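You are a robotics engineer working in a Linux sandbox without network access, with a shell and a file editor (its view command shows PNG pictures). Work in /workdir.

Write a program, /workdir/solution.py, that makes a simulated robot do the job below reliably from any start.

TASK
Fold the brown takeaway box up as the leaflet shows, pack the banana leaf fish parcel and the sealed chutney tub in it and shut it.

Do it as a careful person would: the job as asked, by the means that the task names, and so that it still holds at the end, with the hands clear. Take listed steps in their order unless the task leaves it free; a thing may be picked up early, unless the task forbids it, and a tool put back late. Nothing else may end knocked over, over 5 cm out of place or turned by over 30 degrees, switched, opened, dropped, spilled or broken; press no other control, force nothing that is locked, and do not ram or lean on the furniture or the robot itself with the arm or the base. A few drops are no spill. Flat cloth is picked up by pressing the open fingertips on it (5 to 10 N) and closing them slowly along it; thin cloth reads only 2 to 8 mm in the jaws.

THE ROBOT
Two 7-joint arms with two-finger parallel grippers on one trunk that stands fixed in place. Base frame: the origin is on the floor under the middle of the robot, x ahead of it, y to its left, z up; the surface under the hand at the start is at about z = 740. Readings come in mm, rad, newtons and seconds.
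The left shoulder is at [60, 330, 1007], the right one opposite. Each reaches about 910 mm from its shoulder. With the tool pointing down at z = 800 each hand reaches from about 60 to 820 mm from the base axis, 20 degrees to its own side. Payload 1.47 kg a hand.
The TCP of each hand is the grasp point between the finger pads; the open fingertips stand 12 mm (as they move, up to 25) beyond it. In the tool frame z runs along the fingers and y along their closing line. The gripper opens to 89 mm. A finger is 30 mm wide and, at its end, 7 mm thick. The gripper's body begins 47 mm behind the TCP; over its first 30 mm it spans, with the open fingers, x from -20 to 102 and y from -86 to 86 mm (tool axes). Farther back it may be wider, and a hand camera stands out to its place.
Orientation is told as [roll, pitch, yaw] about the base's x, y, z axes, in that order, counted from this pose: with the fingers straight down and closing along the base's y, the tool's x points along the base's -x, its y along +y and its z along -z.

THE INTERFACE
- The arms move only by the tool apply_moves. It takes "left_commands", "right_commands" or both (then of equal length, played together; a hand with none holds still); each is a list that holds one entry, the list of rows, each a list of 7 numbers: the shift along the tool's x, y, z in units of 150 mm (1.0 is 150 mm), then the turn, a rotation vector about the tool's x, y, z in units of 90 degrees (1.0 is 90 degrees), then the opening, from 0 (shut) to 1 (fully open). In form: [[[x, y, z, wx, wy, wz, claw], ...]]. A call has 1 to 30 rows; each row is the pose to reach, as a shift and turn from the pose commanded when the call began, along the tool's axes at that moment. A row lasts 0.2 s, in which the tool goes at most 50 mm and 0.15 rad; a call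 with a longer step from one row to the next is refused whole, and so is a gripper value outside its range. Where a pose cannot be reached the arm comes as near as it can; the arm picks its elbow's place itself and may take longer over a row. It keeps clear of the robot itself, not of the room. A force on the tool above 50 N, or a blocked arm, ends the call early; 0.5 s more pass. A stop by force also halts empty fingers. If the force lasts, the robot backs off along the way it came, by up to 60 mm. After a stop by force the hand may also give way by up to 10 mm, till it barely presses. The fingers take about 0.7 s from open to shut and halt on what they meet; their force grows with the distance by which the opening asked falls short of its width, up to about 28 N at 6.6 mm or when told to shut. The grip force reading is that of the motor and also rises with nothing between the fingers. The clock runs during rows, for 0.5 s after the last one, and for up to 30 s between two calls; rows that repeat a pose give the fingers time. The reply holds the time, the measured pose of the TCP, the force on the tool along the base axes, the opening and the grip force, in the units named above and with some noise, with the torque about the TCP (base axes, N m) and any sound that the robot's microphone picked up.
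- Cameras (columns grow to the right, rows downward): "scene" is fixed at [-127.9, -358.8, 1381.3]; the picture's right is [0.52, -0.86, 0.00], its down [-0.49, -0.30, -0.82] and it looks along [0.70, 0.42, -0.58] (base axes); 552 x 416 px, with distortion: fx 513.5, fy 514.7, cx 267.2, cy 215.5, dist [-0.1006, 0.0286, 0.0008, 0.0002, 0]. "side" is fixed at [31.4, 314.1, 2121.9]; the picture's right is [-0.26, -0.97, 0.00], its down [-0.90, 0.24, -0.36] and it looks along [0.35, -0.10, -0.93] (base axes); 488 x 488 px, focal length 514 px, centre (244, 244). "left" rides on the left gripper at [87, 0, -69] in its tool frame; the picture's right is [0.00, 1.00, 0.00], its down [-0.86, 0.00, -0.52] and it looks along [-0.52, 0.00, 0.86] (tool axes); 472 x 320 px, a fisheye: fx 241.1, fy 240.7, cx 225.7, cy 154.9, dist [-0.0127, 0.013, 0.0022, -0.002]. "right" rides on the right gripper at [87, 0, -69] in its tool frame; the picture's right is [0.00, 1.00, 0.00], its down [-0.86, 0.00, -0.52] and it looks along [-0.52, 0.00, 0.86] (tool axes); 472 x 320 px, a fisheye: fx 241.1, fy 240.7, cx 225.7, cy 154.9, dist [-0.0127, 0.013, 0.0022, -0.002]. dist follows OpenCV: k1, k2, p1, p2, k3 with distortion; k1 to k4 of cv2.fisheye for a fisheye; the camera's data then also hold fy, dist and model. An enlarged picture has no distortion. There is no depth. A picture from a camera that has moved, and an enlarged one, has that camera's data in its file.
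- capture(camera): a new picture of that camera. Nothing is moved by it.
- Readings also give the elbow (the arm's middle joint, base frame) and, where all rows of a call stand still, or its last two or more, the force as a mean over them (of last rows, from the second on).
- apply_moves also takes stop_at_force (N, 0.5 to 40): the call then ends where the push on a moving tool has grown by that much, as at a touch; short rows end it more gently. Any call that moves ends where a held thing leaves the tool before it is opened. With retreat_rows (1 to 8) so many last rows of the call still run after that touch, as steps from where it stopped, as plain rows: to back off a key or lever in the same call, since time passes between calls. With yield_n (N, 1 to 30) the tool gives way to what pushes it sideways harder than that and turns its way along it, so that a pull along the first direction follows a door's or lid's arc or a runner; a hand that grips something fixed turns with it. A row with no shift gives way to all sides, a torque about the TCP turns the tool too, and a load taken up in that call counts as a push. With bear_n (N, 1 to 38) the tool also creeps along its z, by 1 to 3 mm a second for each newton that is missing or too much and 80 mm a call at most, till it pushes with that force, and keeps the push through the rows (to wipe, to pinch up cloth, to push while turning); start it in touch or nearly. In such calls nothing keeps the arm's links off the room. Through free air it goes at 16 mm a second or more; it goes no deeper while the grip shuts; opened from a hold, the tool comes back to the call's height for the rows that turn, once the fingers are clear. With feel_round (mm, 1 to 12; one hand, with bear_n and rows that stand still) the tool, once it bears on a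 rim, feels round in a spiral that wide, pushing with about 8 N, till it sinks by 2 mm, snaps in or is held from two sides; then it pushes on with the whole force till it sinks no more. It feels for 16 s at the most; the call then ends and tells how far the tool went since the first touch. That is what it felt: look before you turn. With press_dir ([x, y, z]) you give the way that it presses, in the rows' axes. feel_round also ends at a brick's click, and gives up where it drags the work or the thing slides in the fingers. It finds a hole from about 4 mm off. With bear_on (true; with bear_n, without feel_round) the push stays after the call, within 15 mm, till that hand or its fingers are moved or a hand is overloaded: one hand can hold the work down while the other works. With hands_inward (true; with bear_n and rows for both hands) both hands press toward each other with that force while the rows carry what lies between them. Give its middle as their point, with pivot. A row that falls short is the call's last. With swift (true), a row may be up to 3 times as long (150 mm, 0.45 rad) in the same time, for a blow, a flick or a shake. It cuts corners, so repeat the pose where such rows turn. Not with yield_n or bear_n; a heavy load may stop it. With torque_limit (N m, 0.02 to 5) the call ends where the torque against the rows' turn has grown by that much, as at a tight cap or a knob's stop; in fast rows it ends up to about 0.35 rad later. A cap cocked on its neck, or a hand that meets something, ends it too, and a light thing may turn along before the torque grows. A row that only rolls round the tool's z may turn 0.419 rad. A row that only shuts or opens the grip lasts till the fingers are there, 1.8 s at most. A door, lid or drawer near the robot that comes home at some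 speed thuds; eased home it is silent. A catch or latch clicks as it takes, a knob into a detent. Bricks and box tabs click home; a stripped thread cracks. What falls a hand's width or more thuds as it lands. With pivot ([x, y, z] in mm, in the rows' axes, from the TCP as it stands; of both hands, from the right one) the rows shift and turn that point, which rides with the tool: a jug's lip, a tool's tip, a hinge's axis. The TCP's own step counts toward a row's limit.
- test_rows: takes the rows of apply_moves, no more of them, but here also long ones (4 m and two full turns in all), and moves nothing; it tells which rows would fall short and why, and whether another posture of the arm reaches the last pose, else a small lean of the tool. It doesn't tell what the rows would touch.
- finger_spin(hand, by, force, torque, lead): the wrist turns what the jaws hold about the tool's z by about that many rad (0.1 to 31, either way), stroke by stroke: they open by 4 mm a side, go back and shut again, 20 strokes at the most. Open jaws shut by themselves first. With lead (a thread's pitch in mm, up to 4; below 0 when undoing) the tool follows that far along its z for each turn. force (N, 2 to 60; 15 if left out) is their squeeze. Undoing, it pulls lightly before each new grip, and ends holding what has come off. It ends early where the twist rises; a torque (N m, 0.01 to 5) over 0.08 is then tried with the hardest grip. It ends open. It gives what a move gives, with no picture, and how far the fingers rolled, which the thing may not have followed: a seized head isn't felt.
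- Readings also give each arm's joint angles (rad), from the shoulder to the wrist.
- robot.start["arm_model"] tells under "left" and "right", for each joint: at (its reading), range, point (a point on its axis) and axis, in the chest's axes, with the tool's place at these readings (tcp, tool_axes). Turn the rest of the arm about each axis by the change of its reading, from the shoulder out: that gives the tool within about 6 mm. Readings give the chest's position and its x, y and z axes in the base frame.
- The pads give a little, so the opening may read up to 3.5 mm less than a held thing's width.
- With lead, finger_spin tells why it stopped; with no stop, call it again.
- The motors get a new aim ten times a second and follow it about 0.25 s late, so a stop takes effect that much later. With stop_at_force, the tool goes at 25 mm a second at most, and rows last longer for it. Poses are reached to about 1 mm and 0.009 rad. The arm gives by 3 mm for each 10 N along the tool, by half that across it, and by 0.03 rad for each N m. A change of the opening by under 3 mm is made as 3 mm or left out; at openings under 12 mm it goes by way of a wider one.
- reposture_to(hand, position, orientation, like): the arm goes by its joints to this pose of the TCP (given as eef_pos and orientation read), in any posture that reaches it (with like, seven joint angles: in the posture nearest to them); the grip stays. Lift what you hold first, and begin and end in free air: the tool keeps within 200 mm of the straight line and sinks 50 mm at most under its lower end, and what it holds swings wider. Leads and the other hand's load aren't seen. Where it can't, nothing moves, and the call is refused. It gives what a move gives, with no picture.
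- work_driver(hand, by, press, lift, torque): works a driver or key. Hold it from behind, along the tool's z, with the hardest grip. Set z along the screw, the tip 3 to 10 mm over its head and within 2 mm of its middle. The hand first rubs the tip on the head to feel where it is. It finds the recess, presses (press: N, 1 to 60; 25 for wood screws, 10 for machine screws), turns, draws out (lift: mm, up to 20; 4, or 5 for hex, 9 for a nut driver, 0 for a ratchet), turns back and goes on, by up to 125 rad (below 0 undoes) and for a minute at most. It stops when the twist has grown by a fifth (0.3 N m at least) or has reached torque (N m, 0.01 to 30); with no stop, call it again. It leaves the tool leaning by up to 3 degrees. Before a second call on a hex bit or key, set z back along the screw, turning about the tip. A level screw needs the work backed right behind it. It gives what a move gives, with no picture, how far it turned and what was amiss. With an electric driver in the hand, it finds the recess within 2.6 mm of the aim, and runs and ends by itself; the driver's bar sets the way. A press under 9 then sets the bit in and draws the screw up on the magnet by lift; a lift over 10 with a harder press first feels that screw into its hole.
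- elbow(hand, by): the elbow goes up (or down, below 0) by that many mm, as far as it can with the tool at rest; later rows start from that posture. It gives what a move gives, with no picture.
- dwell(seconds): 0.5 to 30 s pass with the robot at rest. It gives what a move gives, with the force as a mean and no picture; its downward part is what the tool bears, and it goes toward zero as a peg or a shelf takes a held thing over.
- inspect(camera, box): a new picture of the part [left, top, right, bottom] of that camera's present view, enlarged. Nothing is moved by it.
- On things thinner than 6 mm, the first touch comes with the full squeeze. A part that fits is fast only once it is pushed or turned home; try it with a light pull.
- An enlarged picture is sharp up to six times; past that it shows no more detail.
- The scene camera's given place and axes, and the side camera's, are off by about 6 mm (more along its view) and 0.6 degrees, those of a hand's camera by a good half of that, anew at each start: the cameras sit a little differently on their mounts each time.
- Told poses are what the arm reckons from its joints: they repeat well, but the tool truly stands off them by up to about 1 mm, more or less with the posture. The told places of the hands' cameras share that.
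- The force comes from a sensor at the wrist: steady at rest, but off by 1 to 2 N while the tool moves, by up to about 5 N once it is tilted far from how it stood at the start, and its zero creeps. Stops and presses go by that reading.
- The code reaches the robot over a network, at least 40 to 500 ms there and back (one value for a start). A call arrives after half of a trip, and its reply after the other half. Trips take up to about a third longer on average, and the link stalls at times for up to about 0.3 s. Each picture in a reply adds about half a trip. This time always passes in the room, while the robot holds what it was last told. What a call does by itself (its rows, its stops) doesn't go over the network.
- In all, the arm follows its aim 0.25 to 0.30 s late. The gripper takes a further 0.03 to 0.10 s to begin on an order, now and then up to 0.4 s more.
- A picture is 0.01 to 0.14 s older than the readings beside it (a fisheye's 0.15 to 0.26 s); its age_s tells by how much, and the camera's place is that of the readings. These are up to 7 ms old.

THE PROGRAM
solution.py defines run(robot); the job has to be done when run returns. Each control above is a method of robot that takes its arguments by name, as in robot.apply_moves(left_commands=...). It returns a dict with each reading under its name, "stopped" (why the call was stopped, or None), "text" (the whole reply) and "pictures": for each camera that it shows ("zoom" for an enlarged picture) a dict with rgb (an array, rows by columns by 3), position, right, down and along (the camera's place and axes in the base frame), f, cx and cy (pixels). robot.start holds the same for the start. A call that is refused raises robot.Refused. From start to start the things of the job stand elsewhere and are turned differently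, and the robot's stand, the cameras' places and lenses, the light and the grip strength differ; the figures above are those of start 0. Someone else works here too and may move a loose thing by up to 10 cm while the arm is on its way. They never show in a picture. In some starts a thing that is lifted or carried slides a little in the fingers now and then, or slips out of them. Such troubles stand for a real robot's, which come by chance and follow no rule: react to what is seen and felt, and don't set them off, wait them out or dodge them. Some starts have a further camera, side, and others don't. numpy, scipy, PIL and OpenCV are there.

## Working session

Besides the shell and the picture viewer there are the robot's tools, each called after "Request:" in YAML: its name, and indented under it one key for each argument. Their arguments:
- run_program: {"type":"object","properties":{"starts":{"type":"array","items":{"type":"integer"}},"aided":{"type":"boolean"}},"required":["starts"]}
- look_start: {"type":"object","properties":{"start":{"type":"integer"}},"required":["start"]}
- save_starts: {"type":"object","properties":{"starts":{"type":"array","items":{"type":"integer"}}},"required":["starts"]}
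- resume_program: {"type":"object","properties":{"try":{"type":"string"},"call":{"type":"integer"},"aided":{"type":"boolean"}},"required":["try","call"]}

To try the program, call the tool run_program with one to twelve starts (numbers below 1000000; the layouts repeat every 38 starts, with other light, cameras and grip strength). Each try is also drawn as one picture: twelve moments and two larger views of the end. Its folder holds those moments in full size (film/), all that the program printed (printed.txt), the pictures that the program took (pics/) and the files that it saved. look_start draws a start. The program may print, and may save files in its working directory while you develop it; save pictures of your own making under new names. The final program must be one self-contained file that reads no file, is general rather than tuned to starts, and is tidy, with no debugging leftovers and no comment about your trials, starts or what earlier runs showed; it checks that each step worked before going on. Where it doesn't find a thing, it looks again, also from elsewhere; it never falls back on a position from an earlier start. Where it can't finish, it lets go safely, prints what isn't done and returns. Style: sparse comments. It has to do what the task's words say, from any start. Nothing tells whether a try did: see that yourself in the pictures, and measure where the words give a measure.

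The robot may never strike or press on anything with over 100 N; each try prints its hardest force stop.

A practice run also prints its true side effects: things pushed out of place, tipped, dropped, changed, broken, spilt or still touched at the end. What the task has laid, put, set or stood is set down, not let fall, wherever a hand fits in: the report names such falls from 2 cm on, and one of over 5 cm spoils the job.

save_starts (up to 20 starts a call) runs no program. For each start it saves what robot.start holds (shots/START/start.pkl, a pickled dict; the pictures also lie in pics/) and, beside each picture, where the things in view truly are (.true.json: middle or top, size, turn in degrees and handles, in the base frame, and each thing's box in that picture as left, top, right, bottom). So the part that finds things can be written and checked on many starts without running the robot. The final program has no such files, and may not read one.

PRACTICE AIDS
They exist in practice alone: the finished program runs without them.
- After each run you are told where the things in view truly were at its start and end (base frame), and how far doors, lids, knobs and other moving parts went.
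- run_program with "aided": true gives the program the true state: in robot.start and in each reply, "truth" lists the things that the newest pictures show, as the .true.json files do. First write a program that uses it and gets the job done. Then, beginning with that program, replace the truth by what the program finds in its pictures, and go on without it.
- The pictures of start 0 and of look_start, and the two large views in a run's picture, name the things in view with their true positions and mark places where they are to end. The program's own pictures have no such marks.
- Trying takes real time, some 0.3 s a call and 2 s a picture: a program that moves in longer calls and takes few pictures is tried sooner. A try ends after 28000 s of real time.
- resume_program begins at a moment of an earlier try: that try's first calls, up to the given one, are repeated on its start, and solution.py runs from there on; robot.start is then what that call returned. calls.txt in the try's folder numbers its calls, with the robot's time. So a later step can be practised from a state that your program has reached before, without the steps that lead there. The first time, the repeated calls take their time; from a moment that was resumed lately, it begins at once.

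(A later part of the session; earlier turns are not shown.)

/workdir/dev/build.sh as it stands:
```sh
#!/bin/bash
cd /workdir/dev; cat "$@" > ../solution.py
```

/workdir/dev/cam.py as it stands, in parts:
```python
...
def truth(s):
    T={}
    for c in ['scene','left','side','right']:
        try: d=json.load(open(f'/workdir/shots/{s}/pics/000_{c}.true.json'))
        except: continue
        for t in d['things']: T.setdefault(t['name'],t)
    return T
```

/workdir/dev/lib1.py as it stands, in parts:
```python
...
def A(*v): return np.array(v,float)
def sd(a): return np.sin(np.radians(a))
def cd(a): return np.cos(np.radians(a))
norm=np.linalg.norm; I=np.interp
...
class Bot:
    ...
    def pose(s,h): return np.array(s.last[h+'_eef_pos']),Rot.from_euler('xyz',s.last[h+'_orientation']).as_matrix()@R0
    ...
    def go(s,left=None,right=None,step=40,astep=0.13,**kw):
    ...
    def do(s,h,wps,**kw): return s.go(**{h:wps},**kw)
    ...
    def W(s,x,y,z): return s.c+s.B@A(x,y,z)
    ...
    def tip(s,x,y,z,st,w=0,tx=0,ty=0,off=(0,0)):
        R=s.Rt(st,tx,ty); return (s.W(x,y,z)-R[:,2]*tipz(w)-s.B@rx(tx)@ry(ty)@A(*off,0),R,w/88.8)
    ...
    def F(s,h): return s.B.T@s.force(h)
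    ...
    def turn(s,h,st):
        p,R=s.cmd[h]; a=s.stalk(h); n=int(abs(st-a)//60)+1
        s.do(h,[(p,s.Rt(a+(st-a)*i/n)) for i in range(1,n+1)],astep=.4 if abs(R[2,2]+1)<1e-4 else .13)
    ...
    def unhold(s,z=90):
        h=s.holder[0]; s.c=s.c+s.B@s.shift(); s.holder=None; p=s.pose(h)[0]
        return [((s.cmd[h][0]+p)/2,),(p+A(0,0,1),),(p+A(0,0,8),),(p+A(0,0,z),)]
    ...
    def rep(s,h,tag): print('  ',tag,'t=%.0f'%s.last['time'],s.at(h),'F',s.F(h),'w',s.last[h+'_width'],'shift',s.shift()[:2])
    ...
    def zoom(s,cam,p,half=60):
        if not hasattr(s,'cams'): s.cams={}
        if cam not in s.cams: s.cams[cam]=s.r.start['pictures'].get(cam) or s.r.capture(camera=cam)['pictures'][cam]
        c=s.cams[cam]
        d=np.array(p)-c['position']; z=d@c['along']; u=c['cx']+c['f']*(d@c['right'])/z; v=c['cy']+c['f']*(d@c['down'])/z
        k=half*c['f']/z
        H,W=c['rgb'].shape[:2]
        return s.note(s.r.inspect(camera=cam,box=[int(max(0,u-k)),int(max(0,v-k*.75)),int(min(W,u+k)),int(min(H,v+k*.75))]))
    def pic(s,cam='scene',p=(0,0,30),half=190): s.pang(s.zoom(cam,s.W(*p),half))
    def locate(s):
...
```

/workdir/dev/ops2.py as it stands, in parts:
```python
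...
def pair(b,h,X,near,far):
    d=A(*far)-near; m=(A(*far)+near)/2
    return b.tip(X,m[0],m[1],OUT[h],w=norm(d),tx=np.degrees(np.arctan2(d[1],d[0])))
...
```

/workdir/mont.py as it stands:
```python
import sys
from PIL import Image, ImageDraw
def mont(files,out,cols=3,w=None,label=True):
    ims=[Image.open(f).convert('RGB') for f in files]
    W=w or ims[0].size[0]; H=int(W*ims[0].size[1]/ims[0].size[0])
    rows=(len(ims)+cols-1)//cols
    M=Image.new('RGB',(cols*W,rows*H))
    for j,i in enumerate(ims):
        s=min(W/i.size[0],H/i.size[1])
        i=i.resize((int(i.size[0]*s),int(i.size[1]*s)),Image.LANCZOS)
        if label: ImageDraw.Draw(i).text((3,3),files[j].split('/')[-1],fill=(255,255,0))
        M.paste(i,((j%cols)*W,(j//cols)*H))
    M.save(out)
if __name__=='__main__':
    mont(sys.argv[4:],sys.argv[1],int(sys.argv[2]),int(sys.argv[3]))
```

Request:
resume_program:
  try: "031_start28"
  call: 117
  aided: true

```text
start 28: the program ran to its end; ended at 271 s after 18 calls; force stops 0; side effects: fish box is still touched; picture: runs/033_start28/film.png
truly, at the start (base frame, mm): brown takeaway box middle [394.0, 131.0, 741.0], turned -92.0 degrees; banana leaf fish parcel middle [328.0, -192.0, 758.0], turned 137.0 degrees; brown takeaway box inside top [396.0, 131.0, 743.0], turned -92.0 degrees; sealed chutney tub middle [393.0, -122.0, 760.0], turned 137.0 degrees; small steel tray middle [352.0, -166.0, 746.0], turned 137.0 degrees; brown takeaway box back wall middle [506.0, 127.0, 741.0], turned to -0.0 degrees (shut 90.0, open 0.0); brown takeaway box right back ear middle [501.0, 4.0, 741.0], turned to 0.0 degrees (shut 90.0, open 0.0); brown takeaway box right side middle [390.0, 7.0, 741.0], turned to 0.0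 degrees (shut 90.0, open 0.0); brown takeaway box left side middle [398.0, 255.0, 741.0], turned to 0.0 degrees (shut 90.0, open 0.0); brown takeaway box left back ear middle [509.0, 251.0, 741.0], turned to 0.0 degrees (shut 90.0, open 0.0); brown takeaway box front wall middle [282.0, 135.0, 741.0], turned to -0.0 degrees (shut 90.0, open 0.0); brown takeaway box left front ear middle [286.0, 259.0, 741.0], turned to -0.0 degrees (shut 90.0, open 0.0); brown takeaway box lid middle [612.0, 124.0, 741.0], turned to 0.0 degrees (shut 90.0, open 0.0); brown takeaway box wall top middle [254.0, 136.0, 741.0], turned to -0.0 degrees (shut 90.0, open 0.0); brown takeaway box right front ear middle [277.0, 11.0, 741.0], turned to -0.0 degrees (shut 90.0, open 0.0); brown takeaway box right lid wing middle [612.0, 10.0, 741.0], turned to 0.0 degrees (shut 90.0, open 0.0)
truly, at the end (base frame, mm): brown takeaway box middle [422.0, 129.0, 741.0], turned -91.0 degrees; banana leaf fish parcel middle [328.0, -192.0, 758.0], turned 137.0 degrees; brown takeaway box inside top [423.0, 129.0, 743.0], turned -91.0 degrees; sealed chutney tub middle [393.0, -122.0, 760.0], turned 137.0 degrees; brown takeaway box left back ear middle [509.0, 199.0, 766.0], turned to 83.9 degrees (shut 90.0, open 0.0); brown takeaway box back wall middle [533.0, 128.0, 742.0], turned to 0.3 degrees (shut 90.0, open 0.0); brown takeaway box inner wall middle [326.0, 130.0, 802.0], turned to 36.0 degrees (shut 90.0, open 0.0); brown takeaway box left side middle [423.0, 228.0, 767.0], turned to 89.9 degrees (shut 90.0, open 0.0); brown takeaway box wall top middle [305.0, 130.0, 784.0], turned to 56.6 degrees (shut 90.0, open 0.0); brown takeaway box right back ear middle [507.0, 57.0, 766.0],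 turned to 84.2 degrees (shut 90.0, open 0.0); brown takeaway box right front ear middle [336.0, 60.0, 767.0], turned to 87.4 degrees (shut 90.0, open 0.0); brown takeaway box front wall middle [319.0, 130.0, 761.0], turned to 51.8 degrees (shut 90.0, open 0.0); brown takeaway box right side middle [421.0, 30.0, 767.0], turned to 90.0 degrees (shut 90.0, open 0.0); brown takeaway box left front ear middle [338.0, 200.0, 767.0], turned to 87.3 degrees (shut 90.0, open 0.0); brown takeaway box lid middle [640.0, 127.0, 742.0], turned to -0.3 degrees (shut 90.0, open 0.0); brown takeaway box left lid wing middle [644.0, 241.0, 742.0], turned to 0.0 degrees (shut 90.0, open 0.0)
truly, parts that move: brown takeaway box back wall turns from 90 (shut) to 0 (open) degrees: -0 at the start, -0 to 0.3 on the way, 0.3 at the end; brown takeaway box right back ear turns from 90 (shut) to 0 (open) degrees: 0 at the start, 0 to 84.2 on the way, 84.2 at the end; brown takeaway box right side turns from 90 (shut) to 0 (open) degrees: 0 at the start, 0 to 90.1 on the way, 90 at the end; brown takeaway box left side turns from 90 (shut) to 0 (open) degrees: 0 at the start, 0 to 90 on the way, 89.9 at the end; brown takeaway box left back ear turns from 90 (shut) to 0 (open) degrees: 0 at the start, 0 to 83.9 on the way, 83.9 at the end; brown takeaway box front wall turns from 90 (shut) to 0 (open) degrees: -0 at the start, -0 to 90.5 on the way, 51.8 at the end; brown takeaway box left front ear turns from 90 (shut) to 0 (open) degrees: -0 at the start, -0 to 87.3 on the way, 87.3 at the end; brown takeaway box lid turns from 90 (shut) to 0 (open) degrees: 0 at the start, -0.3 to 0 on the way, -0.3 at the end
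    427,129,741 y-90 t0 FW=90 IW=56 LBE=83 LS=90 RBE=84 RS=90 WT=98
   start t=257 [ 14.2 -47.8  16.6] F [-0.1  3.   4. ] w 0.0 shift [0. 0.]
   -49 t=258 [ 14.4 -48.2  15.8] F [-1.3  2.7  3.1] w 0.0 shift [0. 0.]
    427,129,741 y-90 t0 FW=90 IW=58 LBE=83 LS=90 RBE=84 RS=90 WT=97
   -53 t=260 [ 15.2 -49.7  16.1] F [-2.   5.9  0.6] w 0.0 shift [0. 0.]
    427,129,741 y-90 t0 FW=89 IW=60 LBE=83 LS=90 RBE=84 RFE=89 RS=90 WT=97
   -57 t=262 [ 15.9 -51.4  17. ] F [-2.3  8.5 -0.4] w 0.0 shift [-0.  -0.2]
    427,129,741 y-90 t0 FW=88 IW=62 LBE=83 LS=90 RBE=84 RS=90 WT=96
   -61 t=263 [ 15.5 -52.2  18.1] F [-2.8 11.6 -0.3] w 0.0 shift [ 0.5 -1. ]
    426,129,741 y-90 t0 FW=88 IW=62 LBE=83 LS=90 RBE=84 RS=90 WT=96
   -65 t=265 [ 15.4 -52.5  17.8] F [-3.2 14.7 -0.1] w 0.0 shift [ 0.5 -2.2]
    424,129,741 y-90 t0 FW=88 IW=63 LBE=83 LS=90 RBE=84 RS=90 WT=96
   -69 t=266 [ 14.7 -53.1  18.1] F [-2.7 17.5  2.3] w 0.0 shift [ 1.1 -2.9]
    423,129,741 y-90 t0 FW=88 IW=63 LBE=83 LS=90 RBE=84 RFE=89 RS=90 WT=96
   -73 t=268 [ 14.4 -53.5  18.3] F [-2.6 19.8  3.3] w 0.0 shift [ 1.2 -4.1]
    422,129,741 y-91 t0 FW=88 IW=64 LBE=83 LS=90 RBE=84 RS=90 WT=95
  resync right [ 2.2 -0.9  1.1]
    422,129,741 y-91 t0 FW=51 IW=36 LBE=83 LFE=87 LS=89 RBE=84 RFE=87 RS=90 WT=56
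```

```bash
cd /workdir; python3 mont.py pics/t.png 2 780 $(ls runs/033_start28/pics/*zoom.png | tail -2); python3 -c "
from PIL import Image; import glob
print(Image.open(sorted(glob.glob('runs/033_start28/pics/*zoom.png'))[-1]).size)"
```

```text
(552, 417)
```

View /workdir/pics/t.png

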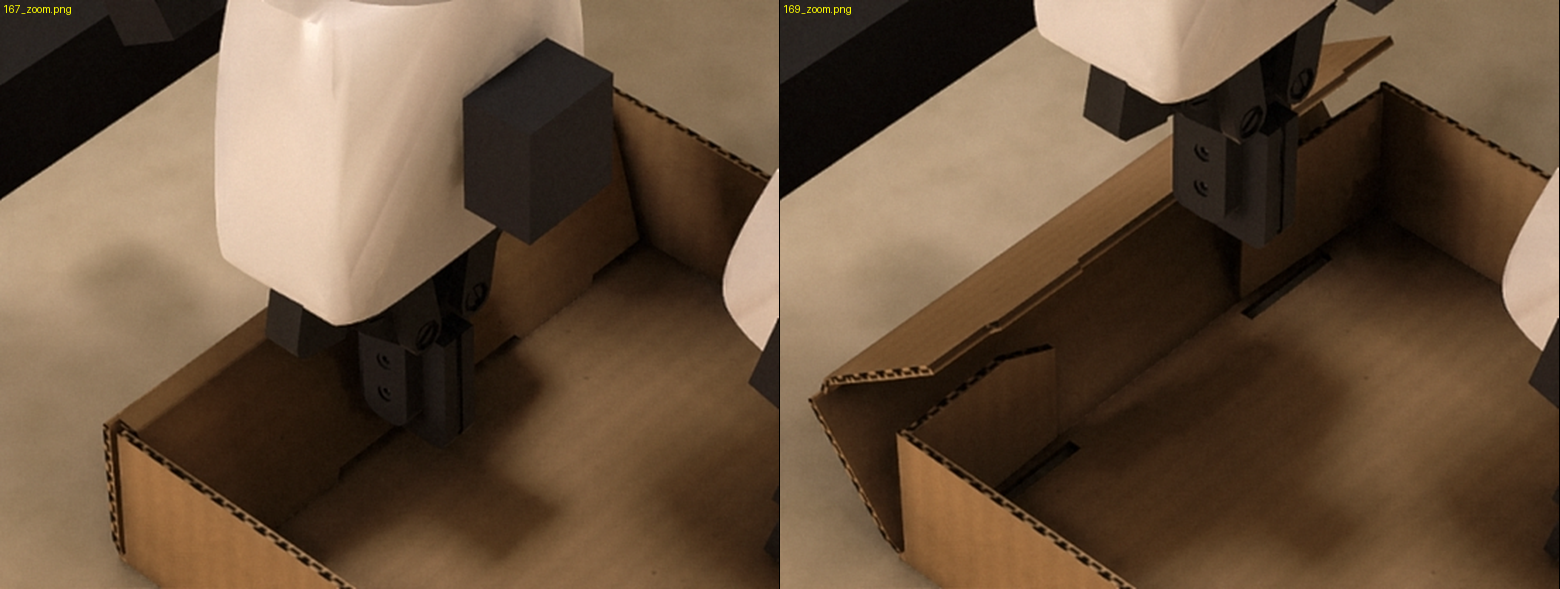

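```bash
cd /workdir
cat > dev/e14.py <<'E'
def clamp(b,h,X):
    def N(y,z,w,t): return pair(b,h,X,A(y,z),A(y+w*cd(t),z+w*sd(t)))
    p=N(-142,24,86,42); b.do(h,[(p[0]+A(0,0,60),p[1],p[2]),p])
    b.do(h,[N(-120,28,86,42),N(-92,32,80,42),N(-90,32,62,42)],step=10); b.rep(h,'up'); b.pic(p=(0,-90,50),half=130)
    for seg in ([(-90,32,54,32),(-90,32,50,22)],[(-90,28,49,14),(-89,22,46,9)],[(-88,14,38,4),(-88,9,31,1)],[(-88,7,26,0)]*2,[(-88,7,20,0)]*2,[(-88,7,14,0)]*2,[(-88,7,0,0)]*4):
        b.do(h,[N(*k) if k[2] else b.tip(X,-83,7,OUT[h]) for k in seg],step=5,astep=.07); b.rep(h,(seg[-1],b.last[h+'_grip_force'])); b.pic(p=(0,-90,50),half=130)
        assert norm(b.F(h))<30
    b.do(h,[b.tip(X,-83,12,OUT[h],45)]*3); b.do(h,[b.tip(X,-83,80,OUT[h],45)]); b.pic(p=(0,-90,50),half=130)
def run(robot):
    b=Bot(robot); b.locate(); b.holder=('left',b.pose('left')[0]); h='right'
    b.do('right',[b.tip(40,-200,130,0)]); b.turn('right',-270)
    clamp(b,h,20)
E
cd dev; ./build.sh lib1.py ops2.py e14.py
```

```text
(no output)
```

Request:
resume_program:
  try: "031_start28"
  call: 119
  aided: true

```text
start 28: the program crashed; ended at 276 s after 4 calls; force stops 0; side effects: fish box is still touched; picture: runs/034_start28/film.png
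truly, at the start (base frame, mm): brown takeaway box middle [394.0, 131.0, 741.0], turned -92.0 degrees; banana leaf fish parcel middle [328.0, -192.0, 758.0], turned 137.0 degrees; brown takeaway box inside top [396.0, 131.0, 743.0], turned -92.0 degrees; sealed chutney tub middle [393.0, -122.0, 760.0], turned 137.0 degrees; small steel tray middle [352.0, -166.0, 746.0], turned 137.0 degrees; brown takeaway box back wall middle [506.0, 127.0, 741.0], turned to -0.0 degrees (shut 90.0, open 0.0); brown takeaway box right back ear middle [501.0, 4.0, 741.0], turned to 0.0 degrees (shut 90.0, open 0.0); brown takeaway box right side middle [390.0, 7.0, 741.0], turned to 0.0 degrees (shut 90.0, open 0.0); brown takeaway box left side middle [398.0, 255.0, 741.0], turned to 0.0 degrees (shut 90.0, open 0.0); brown takeaway box left back ear middle [509.0, 251.0, 741.0], turned to 0.0 degrees (shut 90.0, open 0.0); brown takeaway box front wall middle [282.0, 135.0, 741.0], turned to -0.0 degrees (shut 90.0, open 0.0); brown takeaway box left front ear middle [286.0, 259.0, 741.0], turned to -0.0 degrees (shut 90.0, open 0.0); brown takeaway box lid middle [612.0, 124.0, 741.0], turned to 0.0 degrees (shut 90.0, open 0.0); brown takeaway box wall top middle [254.0, 136.0, 741.0], turned to -0.0 degrees (shut 90.0, open 0.0); brown takeaway box right front ear middle [277.0, 11.0, 741.0], turned to -0.0 degrees (shut 90.0, open 0.0); brown takeaway box right lid wing middle [612.0, 10.0, 741.0], turned to 0.0 degrees (shut 90.0, open 0.0)
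truly, at the end (base frame, mm): brown takeaway box middle [427.0, 129.0, 741.0], turned -90.0 degrees; banana leaf fish parcel middle [328.0, -192.0, 758.0], turned 137.0 degrees; brown takeaway box inside top [429.0, 129.0, 743.0], turned -90.0 degrees; sealed chutney tub middle [393.0, -122.0, 760.0], turned 137.0 degrees; brown takeaway box inner wall middle [331.0, 129.0, 803.0], turned to 32.1 degrees (shut 90.0, open 0.0); brown takeaway box wall top middle [310.0, 129.0, 784.0], turned to 57.3 degrees (shut 90.0, open 0.0); brown takeaway box left back ear middle [513.0, 201.0, 766.0], turned to 83.9 degrees (shut 90.0, open 0.0); brown takeaway box front wall middle [325.0, 129.0, 761.0], turned to 51.7 degrees (shut 90.0, open 0.0); brown takeaway box back wall middle [539.0, 130.0, 741.0], turned to 0.2 degrees (shut 90.0, open 0.0); brown takeaway box right front ear middle [343.0, 59.0, 767.0], turned to 87.4 degrees (shut 90.0, open 0.0); brown takeaway box left side middle [426.0, 228.0, 767.0], turned to 90.0 degrees (shut 90.0, open 0.0); brown takeaway box left front ear middle [342.0, 199.0, 767.0], turned to 87.3 degrees (shut 90.0, open 0.0); brown takeaway box right back ear middle [513.0, 59.0, 766.0], turned to 84.2 degrees (shut 90.0, open 0.0); brown takeaway box right side middle [428.0, 30.0, 767.0], turned to 90.0 degrees (shut 90.0, open 0.0); brown takeaway box lid middle [645.0, 131.0, 742.0], turned to -0.2 degrees (shut 90.0, open 0.0); brown takeaway box left lid wing middle [648.0, 245.0, 742.0], turned to 0.0 degrees (shut 90.0, open 0.0)
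truly, parts that move: brown takeaway box back wall turns from 90 (shut) to 0 (open) degrees: -0 at the start, -0 to 0.2 on the way, 0.2 at the end; brown takeaway box right back ear turns from 90 (shut) to 0 (open) degrees: 0 at the start, 0 to 84.2 on the way, 84.2 at the end; brown takeaway box right side turns from 90 (shut) to 0 (open) degrees: 0 at the start, 0 to 90.1 on the way, 90 at the end; brown takeaway box left side turns from 90 (shut) to 0 (open) degrees: 0 at the start, 0 to 90 on the way, 90 at the end; brown takeaway box left back ear turns from 90 (shut) to 0 (open) degrees: 0 at the start, 0 to 83.9 on the way, 83.9 at the end; brown takeaway box front wall turns from 90 (shut) to 0 (open) degrees: -0 at the start, -0 to 90.5 on the way, 51.7 at the end; brown takeaway box left front ear turns from 90 (shut) to 0 (open) degrees: -0 at the start, -0 to 87.3 on the way, 87.3 at the end; brown takeaway box lid turns from 90 (shut) to 0 (open) degrees: 0 at the start, -0.2 to 0 on the way, -0.2 at the end
    427,129,741 y-90 t0 FW=51 IW=32 LBE=83 LS=90 RBE=84 RS=90 WT=57
  !! ["right hand out of reach, approached as far as the arm can: row 8 (row 8: the arm would meet the robot's body; short by 10.0 mm and 0.0 rad)"]
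[0.291, 0.428, 0.049, 2.075, 0.086, 0.873, 1.85] [2.436, 0.777, -1.18, 2.335, -0.059, 0.326, 3.053]
Traceback (most recent call last):
  File "solution.py", line 201, in run
    clamp(b,h,20)
    ~~~~~^^^^^^^^
  File "solution.py", line 192, in clamp
    p=N(-142,24,86,42); b.do(h,[(p[0]+A(0,0,60),p[1],p[2]),p])
                        ~~~~^^^^^^^^^^^^^^^^^^^^^^^^^^^^^^^^^^
  File "solution.py", line 82, in do
    def do(s,h,wps,**kw): return s.go(**{h:wps},**kw)
                                 ~~~~^^^^^^^^^^^^^^^^
  File "solution.py", line 79, in go
    if short: print(r['left_joint angles'],r['right_joint angles']); raise Short()
                                                                     ^^^^^^^^^^^^^
<run_path>.Short
```

```bash
cd /workdir; cat > dev/e14.py <<'E'
def clamp(b,h,X):
    def N(y,z,w,t): return pair(b,h,X,A(y,z),A(y+w*cd(t),z+w*sd(t)))
    p=N(-132,26,86,26); b.do(h,[(p[0]+A(0,0,70),p[1],p[2]),p])
    b.do(h,[N(-112,32,86,27),N(-89,40,86,28),N(-89,40,86,28),N(-89,40,48,28),N(-89,40,48,28),N(-89,40,48,28)],step=10); b.rep(h,'up'); b.pic(p=(0,-90,50),half=130)
    for seg in ([(-89,34,48,20),(-89,26,47,14)],[(-88.5,20,43,9),(-88,15,35,4)],[(-88,8,27,1)]*2,[(-88,6,21,0)]*2,[(-88,6,15,0)]*2,[(-88,7,0,0)]*4):
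        b.do(h,[N(*k) if k[2] else b.tip(X,-83,6,OUT[h]) for k in seg],step=4,astep=.05); b.rep(h,(seg[-1],b.last[h+'_grip_force'])); b.pic(p=(0,-90,50),half=130)
        assert norm(b.F(h))<30
    b.do(h,[b.tip(X,-83,12,OUT[h],45)]*3); b.do(h,[b.tip(X,-83,80,OUT[h],45)]); b.pic(p=(0,-90,50),half=130)
def run(robot):
    b=Bot(robot); b.locate(); b.holder=('left',b.pose('left')[0]); h='right'
    b.do('right',[b.tip(40,-200,130,0)]); b.turn('right',-270)
    clamp(b,h,20)
E
cd dev; ./build.sh lib1.py ops2.py e14.py
```

```text
(no output)
```

Request:
resume_program:
  try: "031_start28"
  call: 119
  aided: true

```text
start 28: the program ran to its end; ended at 292 s after 22 calls; force stops 0; side effects: fish box is still touched; fish box front is still touched; fish box inner is still touched; fish box left back ear is still touched; picture: runs/035_start28/film.png
truly, at the start (base frame, mm): brown takeaway box middle [394.0, 131.0, 741.0], turned -92.0 degrees; banana leaf fish parcel middle [328.0, -192.0, 758.0], turned 137.0 degrees; brown takeaway box inside top [396.0, 131.0, 743.0], turned -92.0 degrees; sealed chutney tub middle [393.0, -122.0, 760.0], turned 137.0 degrees; small steel tray middle [352.0, -166.0, 746.0], turned 137.0 degrees; brown takeaway box back wall middle [506.0, 127.0, 741.0], turned to -0.0 degrees (shut 90.0, open 0.0); brown takeaway box right back ear middle [501.0, 4.0, 741.0], turned to 0.0 degrees (shut 90.0, open 0.0); brown takeaway box right side middle [390.0, 7.0, 741.0], turned to 0.0 degrees (shut 90.0, open 0.0); brown takeaway box left side middle [398.0, 255.0, 741.0], turned to 0.0 degrees (shut 90.0, open 0.0); brown takeaway box left back ear middle [509.0, 251.0, 741.0], turned to 0.0 degrees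 (shut 90.0, open 0.0); brown takeaway box front wall middle [282.0, 135.0, 741.0], turned to -0.0 degrees (shut 90.0, open 0.0); brown takeaway box left front ear middle [286.0, 259.0, 741.0], turned to -0.0 degrees (shut 90.0, open 0.0); brown takeaway box lid middle [612.0, 124.0, 741.0], turned to 0.0 degrees (shut 90.0, open 0.0); brown takeaway box wall top middle [254.0, 136.0, 741.0], turned to -0.0 degrees (shut 90.0, open 0.0); brown takeaway box right front ear middle [277.0, 11.0, 741.0], turned to -0.0 degrees (shut 90.0, open 0.0); brown takeaway box right lid wing middle [612.0, 10.0, 741.0], turned to 0.0 degrees (shut 90.0, open 0.0)
truly, at the end (base frame, mm): brown takeaway box middle [401.0, 127.0, 772.0], turned -90.0 degrees; banana leaf fish parcel middle [328.0, -192.0, 758.0], turned 137.0 degrees; brown takeaway box inside top [403.0, 127.0, 773.0], turned -90.0 degrees; sealed chutney tub middle [393.0, -122.0, 760.0], turned 137.0 degrees; brown takeaway box inner wall middle [350.0, 128.0, 836.0], turned to 56.9 degrees (shut 90.0, open 0.0); brown takeaway box wall top middle [328.0, 128.0, 850.0], turned to 64.4 degrees (shut 90.0, open 0.0); brown takeaway box front wall middle [322.0, 128.0, 824.0], turned to 78.5 degrees (shut 90.0, open 0.0); brown takeaway box left back ear middle [493.0, 198.0, 767.0], turned to 78.4 degrees (shut 90.0, open 0.0); brown takeaway box back wall middle [508.0, 126.0, 743.0], turned to 15.9 degrees (shut 90.0, open 0.0); brown takeaway box right front ear middle [329.0, 58.0, 823.0], turned to 88.9 degrees (shut 90.0, open 0.0); brown takeaway box left side middle [409.0, 227.0, 795.0], turned to 89.3 degrees (shut 90.0, open 0.0); brown takeaway box right back ear middle [490.0, 55.0, 769.0], turned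 to 83.8 degrees (shut 90.0, open 0.0); brown takeaway box right side middle [408.0, 28.0, 797.0], turned to 89.9 degrees (shut 90.0, open 0.0); brown takeaway box lid middle [614.0, 125.0, 742.0], turned to 2.6 degrees (shut 90.0, open 0.0); brown takeaway box left lid wing middle [618.0, 239.0, 741.0], turned to 0.4 degrees (shut 90.0, open 0.0); brown takeaway box right lid wing middle [617.0, 11.0, 743.0], turned to 0.0 degrees (shut 90.0, open 0.0)
truly, parts that move: brown takeaway box back wall turns from 90 (shut) to 0 (open) degrees: -0 at the start, -0 to 16 on the way, 15.9 at the end; brown takeaway box right back ear turns from 90 (shut) to 0 (open) degrees: 0 at the start, 0 to 84.2 on the way, 83.8 at the end; brown takeaway box right side turns from 90 (shut) to 0 (open) degrees: 0 at the start, 0 to 90.1 on the way, 89.9 at the end; brown takeaway box left side turns from 90 (shut) to 0 (open) degrees: 0 at the start, 0 to 90 on the way, 89.3 at the end; brown takeaway box left back ear turns from 90 (shut) to 0 (open) degrees: 0 at the start, 0 to 83.9 on the way, 78.4 at the end; brown takeaway box front wall turns from 90 (shut) to 0 (open) degrees: -0 at the start, -0 to 90.5 on the way, 78.5 at the end; brown takeaway box left front ear turns from 90 (shut) to 0 (open) degrees: -0 at the start, -0 to -0 on the way, -0 at the end; brown takeaway box lid turns from 90 (shut) to 0 (open) degrees: 0 at the start, -0.2 to 2.6 on the way, 2.6 at the end
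    427,129,741 y-90 t0 FW=51 IW=32 LBE=83 LS=90 RBE=84 RS=90 WT=57
   up t=278 [ 18.8 -69.3  52.1] F [-0.6 -2.5 -0.4] w 48.3 shift [-0.1  0.2]
    427,129,741 y-90 t0 FW=85 IW=32 LBE=83 LS=89 RBE=84 RFE=89 RS=89 WT=57
   ((-89, 26, 47, 14), 0.8) t=280 [ 19.3 -67.6  32.7] F [-0.3 -0.4  1.7] w 46.9 shift [-0.1  0.2]
    427,129,741 y-90 t0 FW=84 IW=38 LBE=83 LS=89 RBE=84 RFE=89 RS=89 WT=77
  !! ['stopped in row 4 (right hand): the held thing left the tool; the commanded pose is now the measured one']
   ((-88, 15, 35, 4), 1.3) t=282 [ 19.1 -71.3  18.2] F [-0.4  1.2  1.1] w 35.7 shift [-0.2  0.1]
    427,129,741 y-90 t0 FW=88 IW=47 LBE=83 LS=89 RBE=84 RFE=89 RS=89 WT=93
  !! ['stopped in row 4 (right hand): the held thing left the tool; the commanded pose is now the measured one']
   ((-88, 8, 27, 1), 1.8) t=284 [ 18.6 -74.8   9.8] F [-0.2  0.3  1. ] w 27.6 shift [-0.1  0.5]
    427,130,741 y-89 t0 FW=88 IW=58 LBE=83 LS=90 RBE=84 RFE=89 RS=90 WT=96
   ((-88, 6, 21, 0), 9.9) t=286 [ 18.4 -75.7   9.9] F [-1.8  2.   3.8] w 24.5 shift [0.  0.6]
    428,130,741 y-89 t0 FW=88 IW=63 LBE=83 LS=90 RBE=84 RFE=89 RS=90 WT=96
   ((-88, 6, 15, 0), 20.2) t=287 [ 18.5 -77.2   9.8] F [-0.7  3.1  6.4] w 23.4 shift [-0.1  0.6]
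    427,130,741 y-90 t0 FW=88 IW=67 LBE=83 LS=90 RBE=84 RFE=89 RS=90 WT=93
   ((-88, 7, 0, 0), 19.1) t=289 [ 18.5 -81.    9.8] F [0.9 1.5 6.8] w 23.1 shift [-0.1  0.6]
    423,129,741 y-90 t0 FW=88 IW=68 LBE=83 LS=90 RBE=84 RFE=89 RS=90 WT=92
    401,127,772 y-90 t18 BW=16 FW=78 IW=56 L=2 LBE=78 LS=89 RBE=83 RFE=88 RS=89 WT=64
```

```bash
cd /workdir
cat > dev/e14.py <<'E'
def clamp(b,h,X):
    def N(y,z,w,t): return pair(b,h,X,A(y,z),A(y+w*cd(t),z+w*sd(t)))
    def play(wps,**kw):
        for k in range(3):
            r=b.do(h,wps,**kw)
            if not r['stopped']: break
            wps=wps[-1:]
    p=N(-132,26,86,26); b.do(h,[(p[0]+A(0,0,70),p[1],p[2]),p])
    b.do(h,[N(-112,32,86,27),N(-89,40,86,28),N(-89,40,86,28),N(-89,40,48,28),N(-89,40,48,28),N(-89,40,48,28)],step=10); b.rep(h,'up')
    for seg in ([(-89,34,48,20),(-89,26,47,14)],[(-88.5,20,43,9),(-88,14,35,2)],[(-88,9,27,-2)]*2):
        play([N(*k) for k in seg],step=4,astep=.05); b.rep(h,(seg[-1],b.last[h+'_grip_force']))
    for t in (-2,2,6,10,10,5,0,0):
        w=b.last[h+'_width']; p=N(-88,9,w,t)
        play([(p[0],p[1],0)]*5,step=4,astep=.03); b.rep(h,(t,b.last[h+'_grip_force'])); b.pic(p=(0,-80,30),half=110)
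        assert norm(b.F(h))<30
    b.do(h,[b.tip(X,-83,12,OUT[h],88)]*5); b.pic(p=(0,-90,50),half=130)
def run(robot):
    b=Bot(robot); b.locate(); b.holder=('left',b.pose('left')[0]); h='right'
    b.do('right',[b.tip(40,-200,130,0)]); b.turn('right',-270)
    clamp(b,h,20)
E
cd dev; ./build.sh lib1.py ops2.py e14.py
```

```text
(no output)
```

Request:
resume_program:
  try: "031_start28"
  call: 119
  aided: true

```text
start 28: the program ran to its end; ended at 303 s after 27 calls; force stops 0; side effects: fish box is still touched; picture: runs/036_start28/film.png
truly, at the start (base frame, mm): brown takeaway box middle [394.0, 131.0, 741.0], turned -92.0 degrees; banana leaf fish parcel middle [328.0, -192.0, 758.0], turned 137.0 degrees; brown takeaway box inside top [396.0, 131.0, 743.0], turned -92.0 degrees; sealed chutney tub middle [393.0, -122.0, 760.0], turned 137.0 degrees; small steel tray middle [352.0, -166.0, 746.0], turned 137.0 degrees; brown takeaway box back wall middle [506.0, 127.0, 741.0], turned to -0.0 degrees (shut 90.0, open 0.0); brown takeaway box right back ear middle [501.0, 4.0, 741.0], turned to 0.0 degrees (shut 90.0, open 0.0); brown takeaway box right side middle [390.0, 7.0, 741.0], turned to 0.0 degrees (shut 90.0, open 0.0); brown takeaway box left side middle [398.0, 255.0, 741.0], turned to 0.0 degrees (shut 90.0, open 0.0); brown takeaway box left back ear middle [509.0, 251.0, 741.0], turned to 0.0 degrees (shut 90.0, open 0.0); brown takeaway box front wall middle [282.0, 135.0, 741.0], turned to -0.0 degrees (shut 90.0, open 0.0); brown takeaway box left front ear middle [286.0, 259.0, 741.0], turned to -0.0 degrees (shut 90.0, open 0.0); brown takeaway box lid middle [612.0, 124.0, 741.0], turned to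 0.0 degrees (shut 90.0, open 0.0); brown takeaway box wall top middle [254.0, 136.0, 741.0], turned to -0.0 degrees (shut 90.0, open 0.0); brown takeaway box right front ear middle [277.0, 11.0, 741.0], turned to -0.0 degrees (shut 90.0, open 0.0); brown takeaway box right lid wing middle [612.0, 10.0, 741.0], turned to 0.0 degrees (shut 90.0, open 0.0)
truly, at the end (base frame, mm): brown takeaway box middle [427.0, 129.0, 741.0], turned -89.0 degrees; banana leaf fish parcel middle [328.0, -192.0, 758.0], turned 137.0 degrees; brown takeaway box inside top [429.0, 129.0, 743.0], turned -89.0 degrees; sealed chutney tub middle [393.0, -122.0, 760.0], turned 137.0 degrees; brown takeaway box front wall middle [340.0, 129.0, 767.0], turned to 89.6 degrees (shut 90.0, open 0.0); brown takeaway box inner wall middle [347.0, 129.0, 768.0], turned to 102.3 degrees (shut 90.0, open 0.0); brown takeaway box wall top middle [344.0, 129.0, 792.0], turned to 76.7 degrees (shut 90.0, open 0.0); brown takeaway box left back ear middle [513.0, 201.0, 766.0], turned to 83.9 degrees (shut 90.0, open 0.0); brown takeaway box right front ear middle [344.0, 59.0, 767.0], turned to 89.6 degrees (shut 90.0, open 0.0); brown takeaway box back wall middle [539.0, 130.0, 741.0], turned to 0.2 degrees (shut 90.0, open 0.0); brown takeaway box left side middle [426.0, 228.0, 767.0], turned to 89.9 degrees (shut 90.0, open 0.0); brown takeaway box right back ear middle [514.0, 59.0, 766.0], turned to 84.1 degrees (shut 90.0, open 0.0); brown takeaway box right side middle [428.0, 30.0, 767.0], turned to 89.9 degrees (shut 90.0, open 0.0); brown takeaway box lid middle [645.0, 131.0, 742.0], turned to -0.2 degrees (shut 90.0, open 0.0); brown takeaway box left lid wing middle [648.0, 245.0,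 742.0], turned to 0.0 degrees (shut 90.0, open 0.0); brown takeaway box right lid wing middle [650.0, 17.0, 742.0], turned to 0.0 degrees (shut 90.0, open 0.0)
truly, parts that move: brown takeaway box back wall turns from 90 (shut) to 0 (open) degrees: -0 at the start, -0 to 0.2 on the way, 0.2 at the end; brown takeaway box right back ear turns from 90 (shut) to 0 (open) degrees: 0 at the start, 0 to 84.2 on the way, 84.1 at the end; brown takeaway box right side turns from 90 (shut) to 0 (open) degrees: 0 at the start, 0 to 90.1 on the way, 89.9 at the end; brown takeaway box left side turns from 90 (shut) to 0 (open) degrees: 0 at the start, 0 to 90 on the way, 89.9 at the end; brown takeaway box left back ear turns from 90 (shut) to 0 (open) degrees: 0 at the start, 0 to 83.9 on the way, 83.9 at the end; brown takeaway box front wall turns from 90 (shut) to 0 (open) degrees: -0 at the start, -0 to 90.5 on the way, 89.6 at the end; brown takeaway box left front ear turns from 90 (shut) to 0 (open) degrees: -0 at the start, -0 to -0 on the way, -0 at the end; brown takeaway box lid turns from 90 (shut) to 0 (open) degrees: 0 at the start, -0.2 to 0 on the way, -0.2 at the end
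    427,129,741 y-90 t0 FW=51 IW=32 LBE=83 LS=90 RBE=84 RS=90 WT=57
   up t=278 [ 19.5 -69.4  52.3] F [ 0.4 -2.  -0.5] w 48.3 shift [-0.1  0.2]
   ((-89, 26, 47, 14), 1.4) t=280 [ 19.3 -67.3  32.7] F [ 1.1 -1.2  2.3] w 45.8 shift [-0.1  0.2]
   ((-88, 14, 35, 2), 1.1) t=281 [ 18.4 -71.6  16.9] F [-1.4  0.   3. ] w 33.9 shift [-0.1  0.2]
   ((-88, 9, 27, -2), 2.6) t=283 [ 18.8 -75.6  10.3] F [-0.5 -0.1  3.6] w 28.0 shift [-0.1  0.2]
   (-2, 20.7) t=284 [ 18.9 -76.6  10.4] F [ 1.3 -4.2  6. ] w 23.4 shift [-0.1  0.2]
    427,129,741 y-90 t0 FW=90 IW=73 LBE=83 LS=90 RBE=84 RFE=90 RS=90 WT=87
   (2, 21.8) t=287 [ 18.7 -79.4  11.2] F [-1.6 -3.3  3.5] w 17.8 shift [-0.1  0.2]
    427,129,741 y-90 t0 FW=88 IW=89 LBE=83 LS=89 RBE=84 RFE=89 RS=90 WT=78
   (6, 14.0) t=289 [ 19.  -80.9  11.6] F [-2.  -2.1  1.9] w 14.3 shift [-0.1  0.2]
    427,129,741 y-89 t0 FW=89 IW=101 LBE=83 LS=89 RBE=84 RFE=89 RS=90 WT=71
   (10, 22.8) t=292 [ 19.  -80.9  11.7] F [-2.9  3.1  2.7] w 14.3 shift [-0.1  0.2]
    427,129,741 y-89 t0 FW=89 IW=103 LBE=83 LS=89 RBE=84 RFE=89 RS=89 WT=70
   (10, 23.7) t=294 [ 19.  -81.   11.7] F [-2.2  2.9  2.5] w 14.3 shift [-0.1  0.2]
    427,129,741 y-89 t0 FW=89 IW=102 LBE=83 LS=89 RBE=84 RFE=89 RS=89 WT=71
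   (5, 22.8) t=296 [ 19.2 -81.6  12. ] F [-0.7  0.6  2.7] w 13.3 shift [-0.1  0.1]
    427,129,741 y-89 t0 FW=89 IW=103 LBE=83 LS=89 RBE=84 RFE=89 RS=89 WT=70
   (0, 22.8) t=298 [ 19.1 -83.7  11.6] F [ 0.6 -3.6  7. ] w 9.1 shift [-0.1  0.1]
    427,129,741 y-89 t0 FW=90 IW=109 LBE=83 LS=89 RBE=84 RFE=89 RS=89 WT=71
   (0, 23.4) t=300 [ 19.1 -83.7  11.6] F [-2.   0.5  4.7] w 9.1 shift [-0.1  0.1]
    427,129,741 y-89 t0 FW=89 IW=108 LBE=83 LS=89 RBE=84 RFE=89 RS=89 WT=71
    427,129,741 y-89 t0 FW=89 IW=102 LBE=83 LS=89 RBE=84 RFE=89 RS=89 WT=76
```

```bash
cd /workdir
grep -il click runs/036_start28/*; tail -2 runs/036_start28/calls.txt; cat > dev/e15.py <<'E'
def run(robot):
    b=Bot(robot); b.locate(); b.holder=('left',b.pose('left')[0]); h='right'
    b.do(h,[b.tip(20,-83,90,-270,88),b.tip(20,-80,70,-270,0),b.tip(20,-80,70,-270,0),b.tip(20,-80,58,-270,0)]); b.pic(p=(50,-80,20),half=60)
    for z in (53,50,46,42):
        r=b.do(h,[b.tip(20,-80,z,-270,0)]*3,step=2); b.rep(h,z); b.pic(p=(50,-80,20),half=60)
    print(r['text'],list(r))
    b.do(h,[b.tip(20,-80,100,-270,0)]); b.pic(p=(50,-80,20),half=60)
E
cd dev; ./build.sh lib1.py ops2.py e15.py
```

```text
145 302.4 s apply_moves
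146 302.6 s inspectgrep: runs/036_start28/film: Is a directory
grep: runs/036_start28/pics: Is a directory
```

Request:
resume_program:
  try: "036_start28"
  call: 146
  aided: true

```text
start 28: the program ran to its end; ended at 314 s after 14 calls; force stops 0; side effects: fish box is still touched; picture: runs/037_start28/film.png
truly, at the start (base frame, mm): brown takeaway box middle [394.0, 131.0, 741.0], turned -92.0 degrees; banana leaf fish parcel middle [328.0, -192.0, 758.0], turned 137.0 degrees; brown takeaway box inside top [396.0, 131.0, 743.0], turned -92.0 degrees; sealed chutney tub middle [393.0, -122.0, 760.0], turned 137.0 degrees; small steel tray middle [352.0, -166.0, 746.0], turned 137.0 degrees; brown takeaway box back wall middle [506.0, 127.0, 741.0], turned to -0.0 degrees (shut 90.0, open 0.0); brown takeaway box right back ear middle [501.0, 4.0, 741.0], turned to 0.0 degrees (shut 90.0, open 0.0); brown takeaway box right side middle [390.0, 7.0, 741.0], turned to 0.0 degrees (shut 90.0, open 0.0); brown takeaway box left side middle [398.0, 255.0, 741.0], turned to 0.0 degrees (shut 90.0, open 0.0); brown takeaway box left back ear middle [509.0, 251.0, 741.0], turned to 0.0 degrees (shut 90.0, open 0.0); brown takeaway box front wall middle [282.0, 135.0, 741.0], turned to -0.0 degrees (shut 90.0, open 0.0); brown takeaway box left front ear middle [286.0, 259.0, 741.0], turned to -0.0 degrees (shut 90.0, open 0.0); brown takeaway box lid middle [612.0, 124.0, 741.0], turned to 0.0 degrees (shut 90.0, open 0.0); brown takeaway box wall top middle [254.0, 136.0, 741.0], turned to -0.0 degrees (shut 90.0, open 0.0); brown takeaway box right front ear middle [277.0, 11.0, 741.0], turned to -0.0 degrees (shut 90.0, open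 0.0); brown takeaway box right lid wing middle [612.0, 10.0, 741.0], turned to 0.0 degrees (shut 90.0, open 0.0)
truly, at the end (base frame, mm): brown takeaway box middle [427.0, 129.0, 741.0], turned -90.0 degrees; banana leaf fish parcel middle [328.0, -192.0, 758.0], turned 137.0 degrees; brown takeaway box inside top [429.0, 129.0, 743.0], turned -90.0 degrees; sealed chutney tub middle [393.0, -122.0, 760.0], turned 137.0 degrees; brown takeaway box left back ear middle [513.0, 201.0, 766.0], turned to 83.8 degrees (shut 90.0, open 0.0); brown takeaway box back wall middle [539.0, 130.0, 741.0], turned to 0.2 degrees (shut 90.0, open 0.0); brown takeaway box wall top middle [344.0, 129.0, 792.0], turned to 88.6 degrees (shut 90.0, open 0.0); brown takeaway box left side middle [426.0, 229.0, 767.0], turned to 89.9 degrees (shut 90.0, open 0.0); brown takeaway box inner wall middle [347.0, 129.0, 767.0], turned to 90.6 degrees (shut 90.0, open 0.0); brown takeaway box front wall middle [340.0, 129.0, 767.0], turned to 89.4 degrees (shut 90.0, open 0.0); brown takeaway box right front ear middle [344.0, 59.0, 767.0], turned to 89.6 degrees (shut 90.0, open 0.0); brown takeaway box right back ear middle [514.0, 59.0, 766.0], turned to 84.1 degrees (shut 90.0, open 0.0); brown takeaway box right side middle [428.0, 30.0, 767.0], turned to 89.9 degrees (shut 90.0, open 0.0); brown takeaway box lid middle [645.0, 131.0, 742.0], turned to -0.2 degrees (shut 90.0, open 0.0); brown takeaway box left lid wing middle [648.0, 245.0, 742.0], turned to 0.0 degrees (shut 90.0, open 0.0); brown takeaway box right lid wing middle [650.0, 17.0, 742.0], turned to 0.0 degrees (shut 90.0, open 0.0)
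truly, parts that move: brown takeaway box back wall turns from 90 (shut) to 0 (open) degrees: -0 at the start, -0 to 0.2 on the way, 0.2 at the end; brown takeaway box right back ear turns from 90 (shut) to 0 (open) degrees: 0 at the start, 0 to 84.2 on the way, 84.1 at the end; brown takeaway box right side turns from 90 (shut) to 0 (open) degrees: 0 at the start, 0 to 90.1 on the way, 89.9 at the end; brown takeaway box left side turns from 90 (shut) to 0 (open) degrees: 0 at the start, 0 to 90 on the way, 89.9 at the end; brown takeaway box left back ear turns from 90 (shut) to 0 (open) degrees: 0 at the start, 0 to 83.9 on the way, 83.8 at the end; brown takeaway box front wall turns from 90 (shut) to 0 (open) degrees: -0 at the start, -0 to 90.5 on the way, 89.4 at the end; brown takeaway box left front ear turns from 90 (shut) to 0 (open) degrees: -0 at the start, -0 to -0 on the way, -0 at the end; brown takeaway box lid turns from 90 (shut) to 0 (open) degrees: 0 at the start, -0.2 to 0 on the way, -0.2 at the end
    427,129,741 y-89 t0 FW=89 IW=102 LBE=83 LS=89 RBE=84 RFE=89 RS=89 WT=76
    427,129,741 y-89 t0 FW=89 IW=101 LBE=83 LS=89 RBE=84 RFE=89 RS=89 WT=77
   53 t=307 [ 19.5 -80.4  53.7] F [0.3 0.2 0.8] w 0.0 shift [0. 0.]
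    427,129,741 y-89 t0 FW=89 IW=99 LBE=83 LS=89 RBE=84 RFE=89 RS=89 WT=79
  !! ['heard: click, click']
   50 t=309 [ 19.5 -80.2  53.2] F [ 2.2 -1.1  7.5] w 0.0 shift [0. 0.]
    427,129,741 y-89 t0 FW=89 IW=98 LBE=83 LS=89 RBE=84 RFE=89 RS=89 WT=80
   46 t=310 [ 19.3 -79.2  53. ] F [ 4.7 -2.1 12.7] w 0.0 shift [0. 0.]
    427,129,741 y-89 t0 FW=90 IW=98 LBE=83 LS=89 RBE=84 RFE=90 RS=89 WT=81
   42 t=312 [ 19.4 -79.1  51.9] F [ 6.4 -3.8 19.2] w 0.0 shift [-0.1  0. ]
    427,129,741 y-90 t0 FW=90 IW=90 LBE=83 LS=89 RBE=84 RFE=90 RS=89 WT=88
time: 312.2
left_eef_pos: [482.1, 164.9, 766.7]
left_orientation: [-0.244, -0.003, -1.567]
left_ft_force: [1.5, -0.1, 25.6]
left_mean force: [1.49, 0.09, 25.53]
left_wrist_torque: [0.04, 0.12, 0.0]
left_width: 0.0
left_grip_force: 16.9
left_joint angles: [0.291, 0.428, 0.049, 2.075, 0.084, 0.871, 1.85]
left_elbow: [220.8, 279.2, 1252.0]
right_eef_pos: [348.2, 108.9, 816.1]
right_orientation: [0.004, -0.002, 1.578]
right_ft_force: [-3.7, -6.4, 19.2]
right_mean force: [-3.74, -6.39, 19.31]
right_wrist_torque: [-0.24, 0.16, -0.01]
right_width: 0.0
right_grip_force: 18.6
right_joint angles: [1.51, 0.449, -0.559, 1.991, 0.333, 0.792, 2.321]
right_elbow: [97.9, -164.9, 1251.9]
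right joints allow a turn about the tool's z of: [1.222, -6.283]
chest position: [-0.6, -0.4, 1006.9]
chest axes: [[1.0, 0.0, 0.0007], [0.0, 1.0, 0.0004], [-0.0007, -0.0004, 1.0]] ['stopped', 'text', 'time', 'left_eef_pos', 'left_orientation', 'left_ft_force', 'left_mean force', 'left_wrist_torque', 'left_width', 'left_grip_force', 'left_joint angles', 'left_elbow', 'right_eef_pos', 'right_orientation', 'right_ft_force', 'right_mean force', 'right_wrist_torque', 'right_width', 'right_grip_force', 'right_joint angles', 'right_elbow', "right joints allow a turn about the tool's z of", 'chest position', 'chest axes', 'truth', 'pictures']
    427,129,741 y-90 t0 FW=89 IW=90 LBE=83 LS=89 RBE=84 RFE=89 RS=89 WT=88
```

```bash
cd /workdir
cat > dev/e16.py <<'E'
def run(robot):
    b=Bot(robot); b.locate(); b.holder=('left',b.pose('left')[0])
    b.go(left=b.unhold(150))
    b.go(left=[(A(330,480,950),)],right=[(A(330,-300,950),)])
    for p in ((60,170,0),(60,290,0),(-60,170,0),(-60,290,0)): b.zoom('side',b.W(*p),110)
    print(b.c,b.yaw,b.truth['lid'])
E
cd dev; ./build.sh lib1.py ops2.py e16.py
```

```text
(no output)
```

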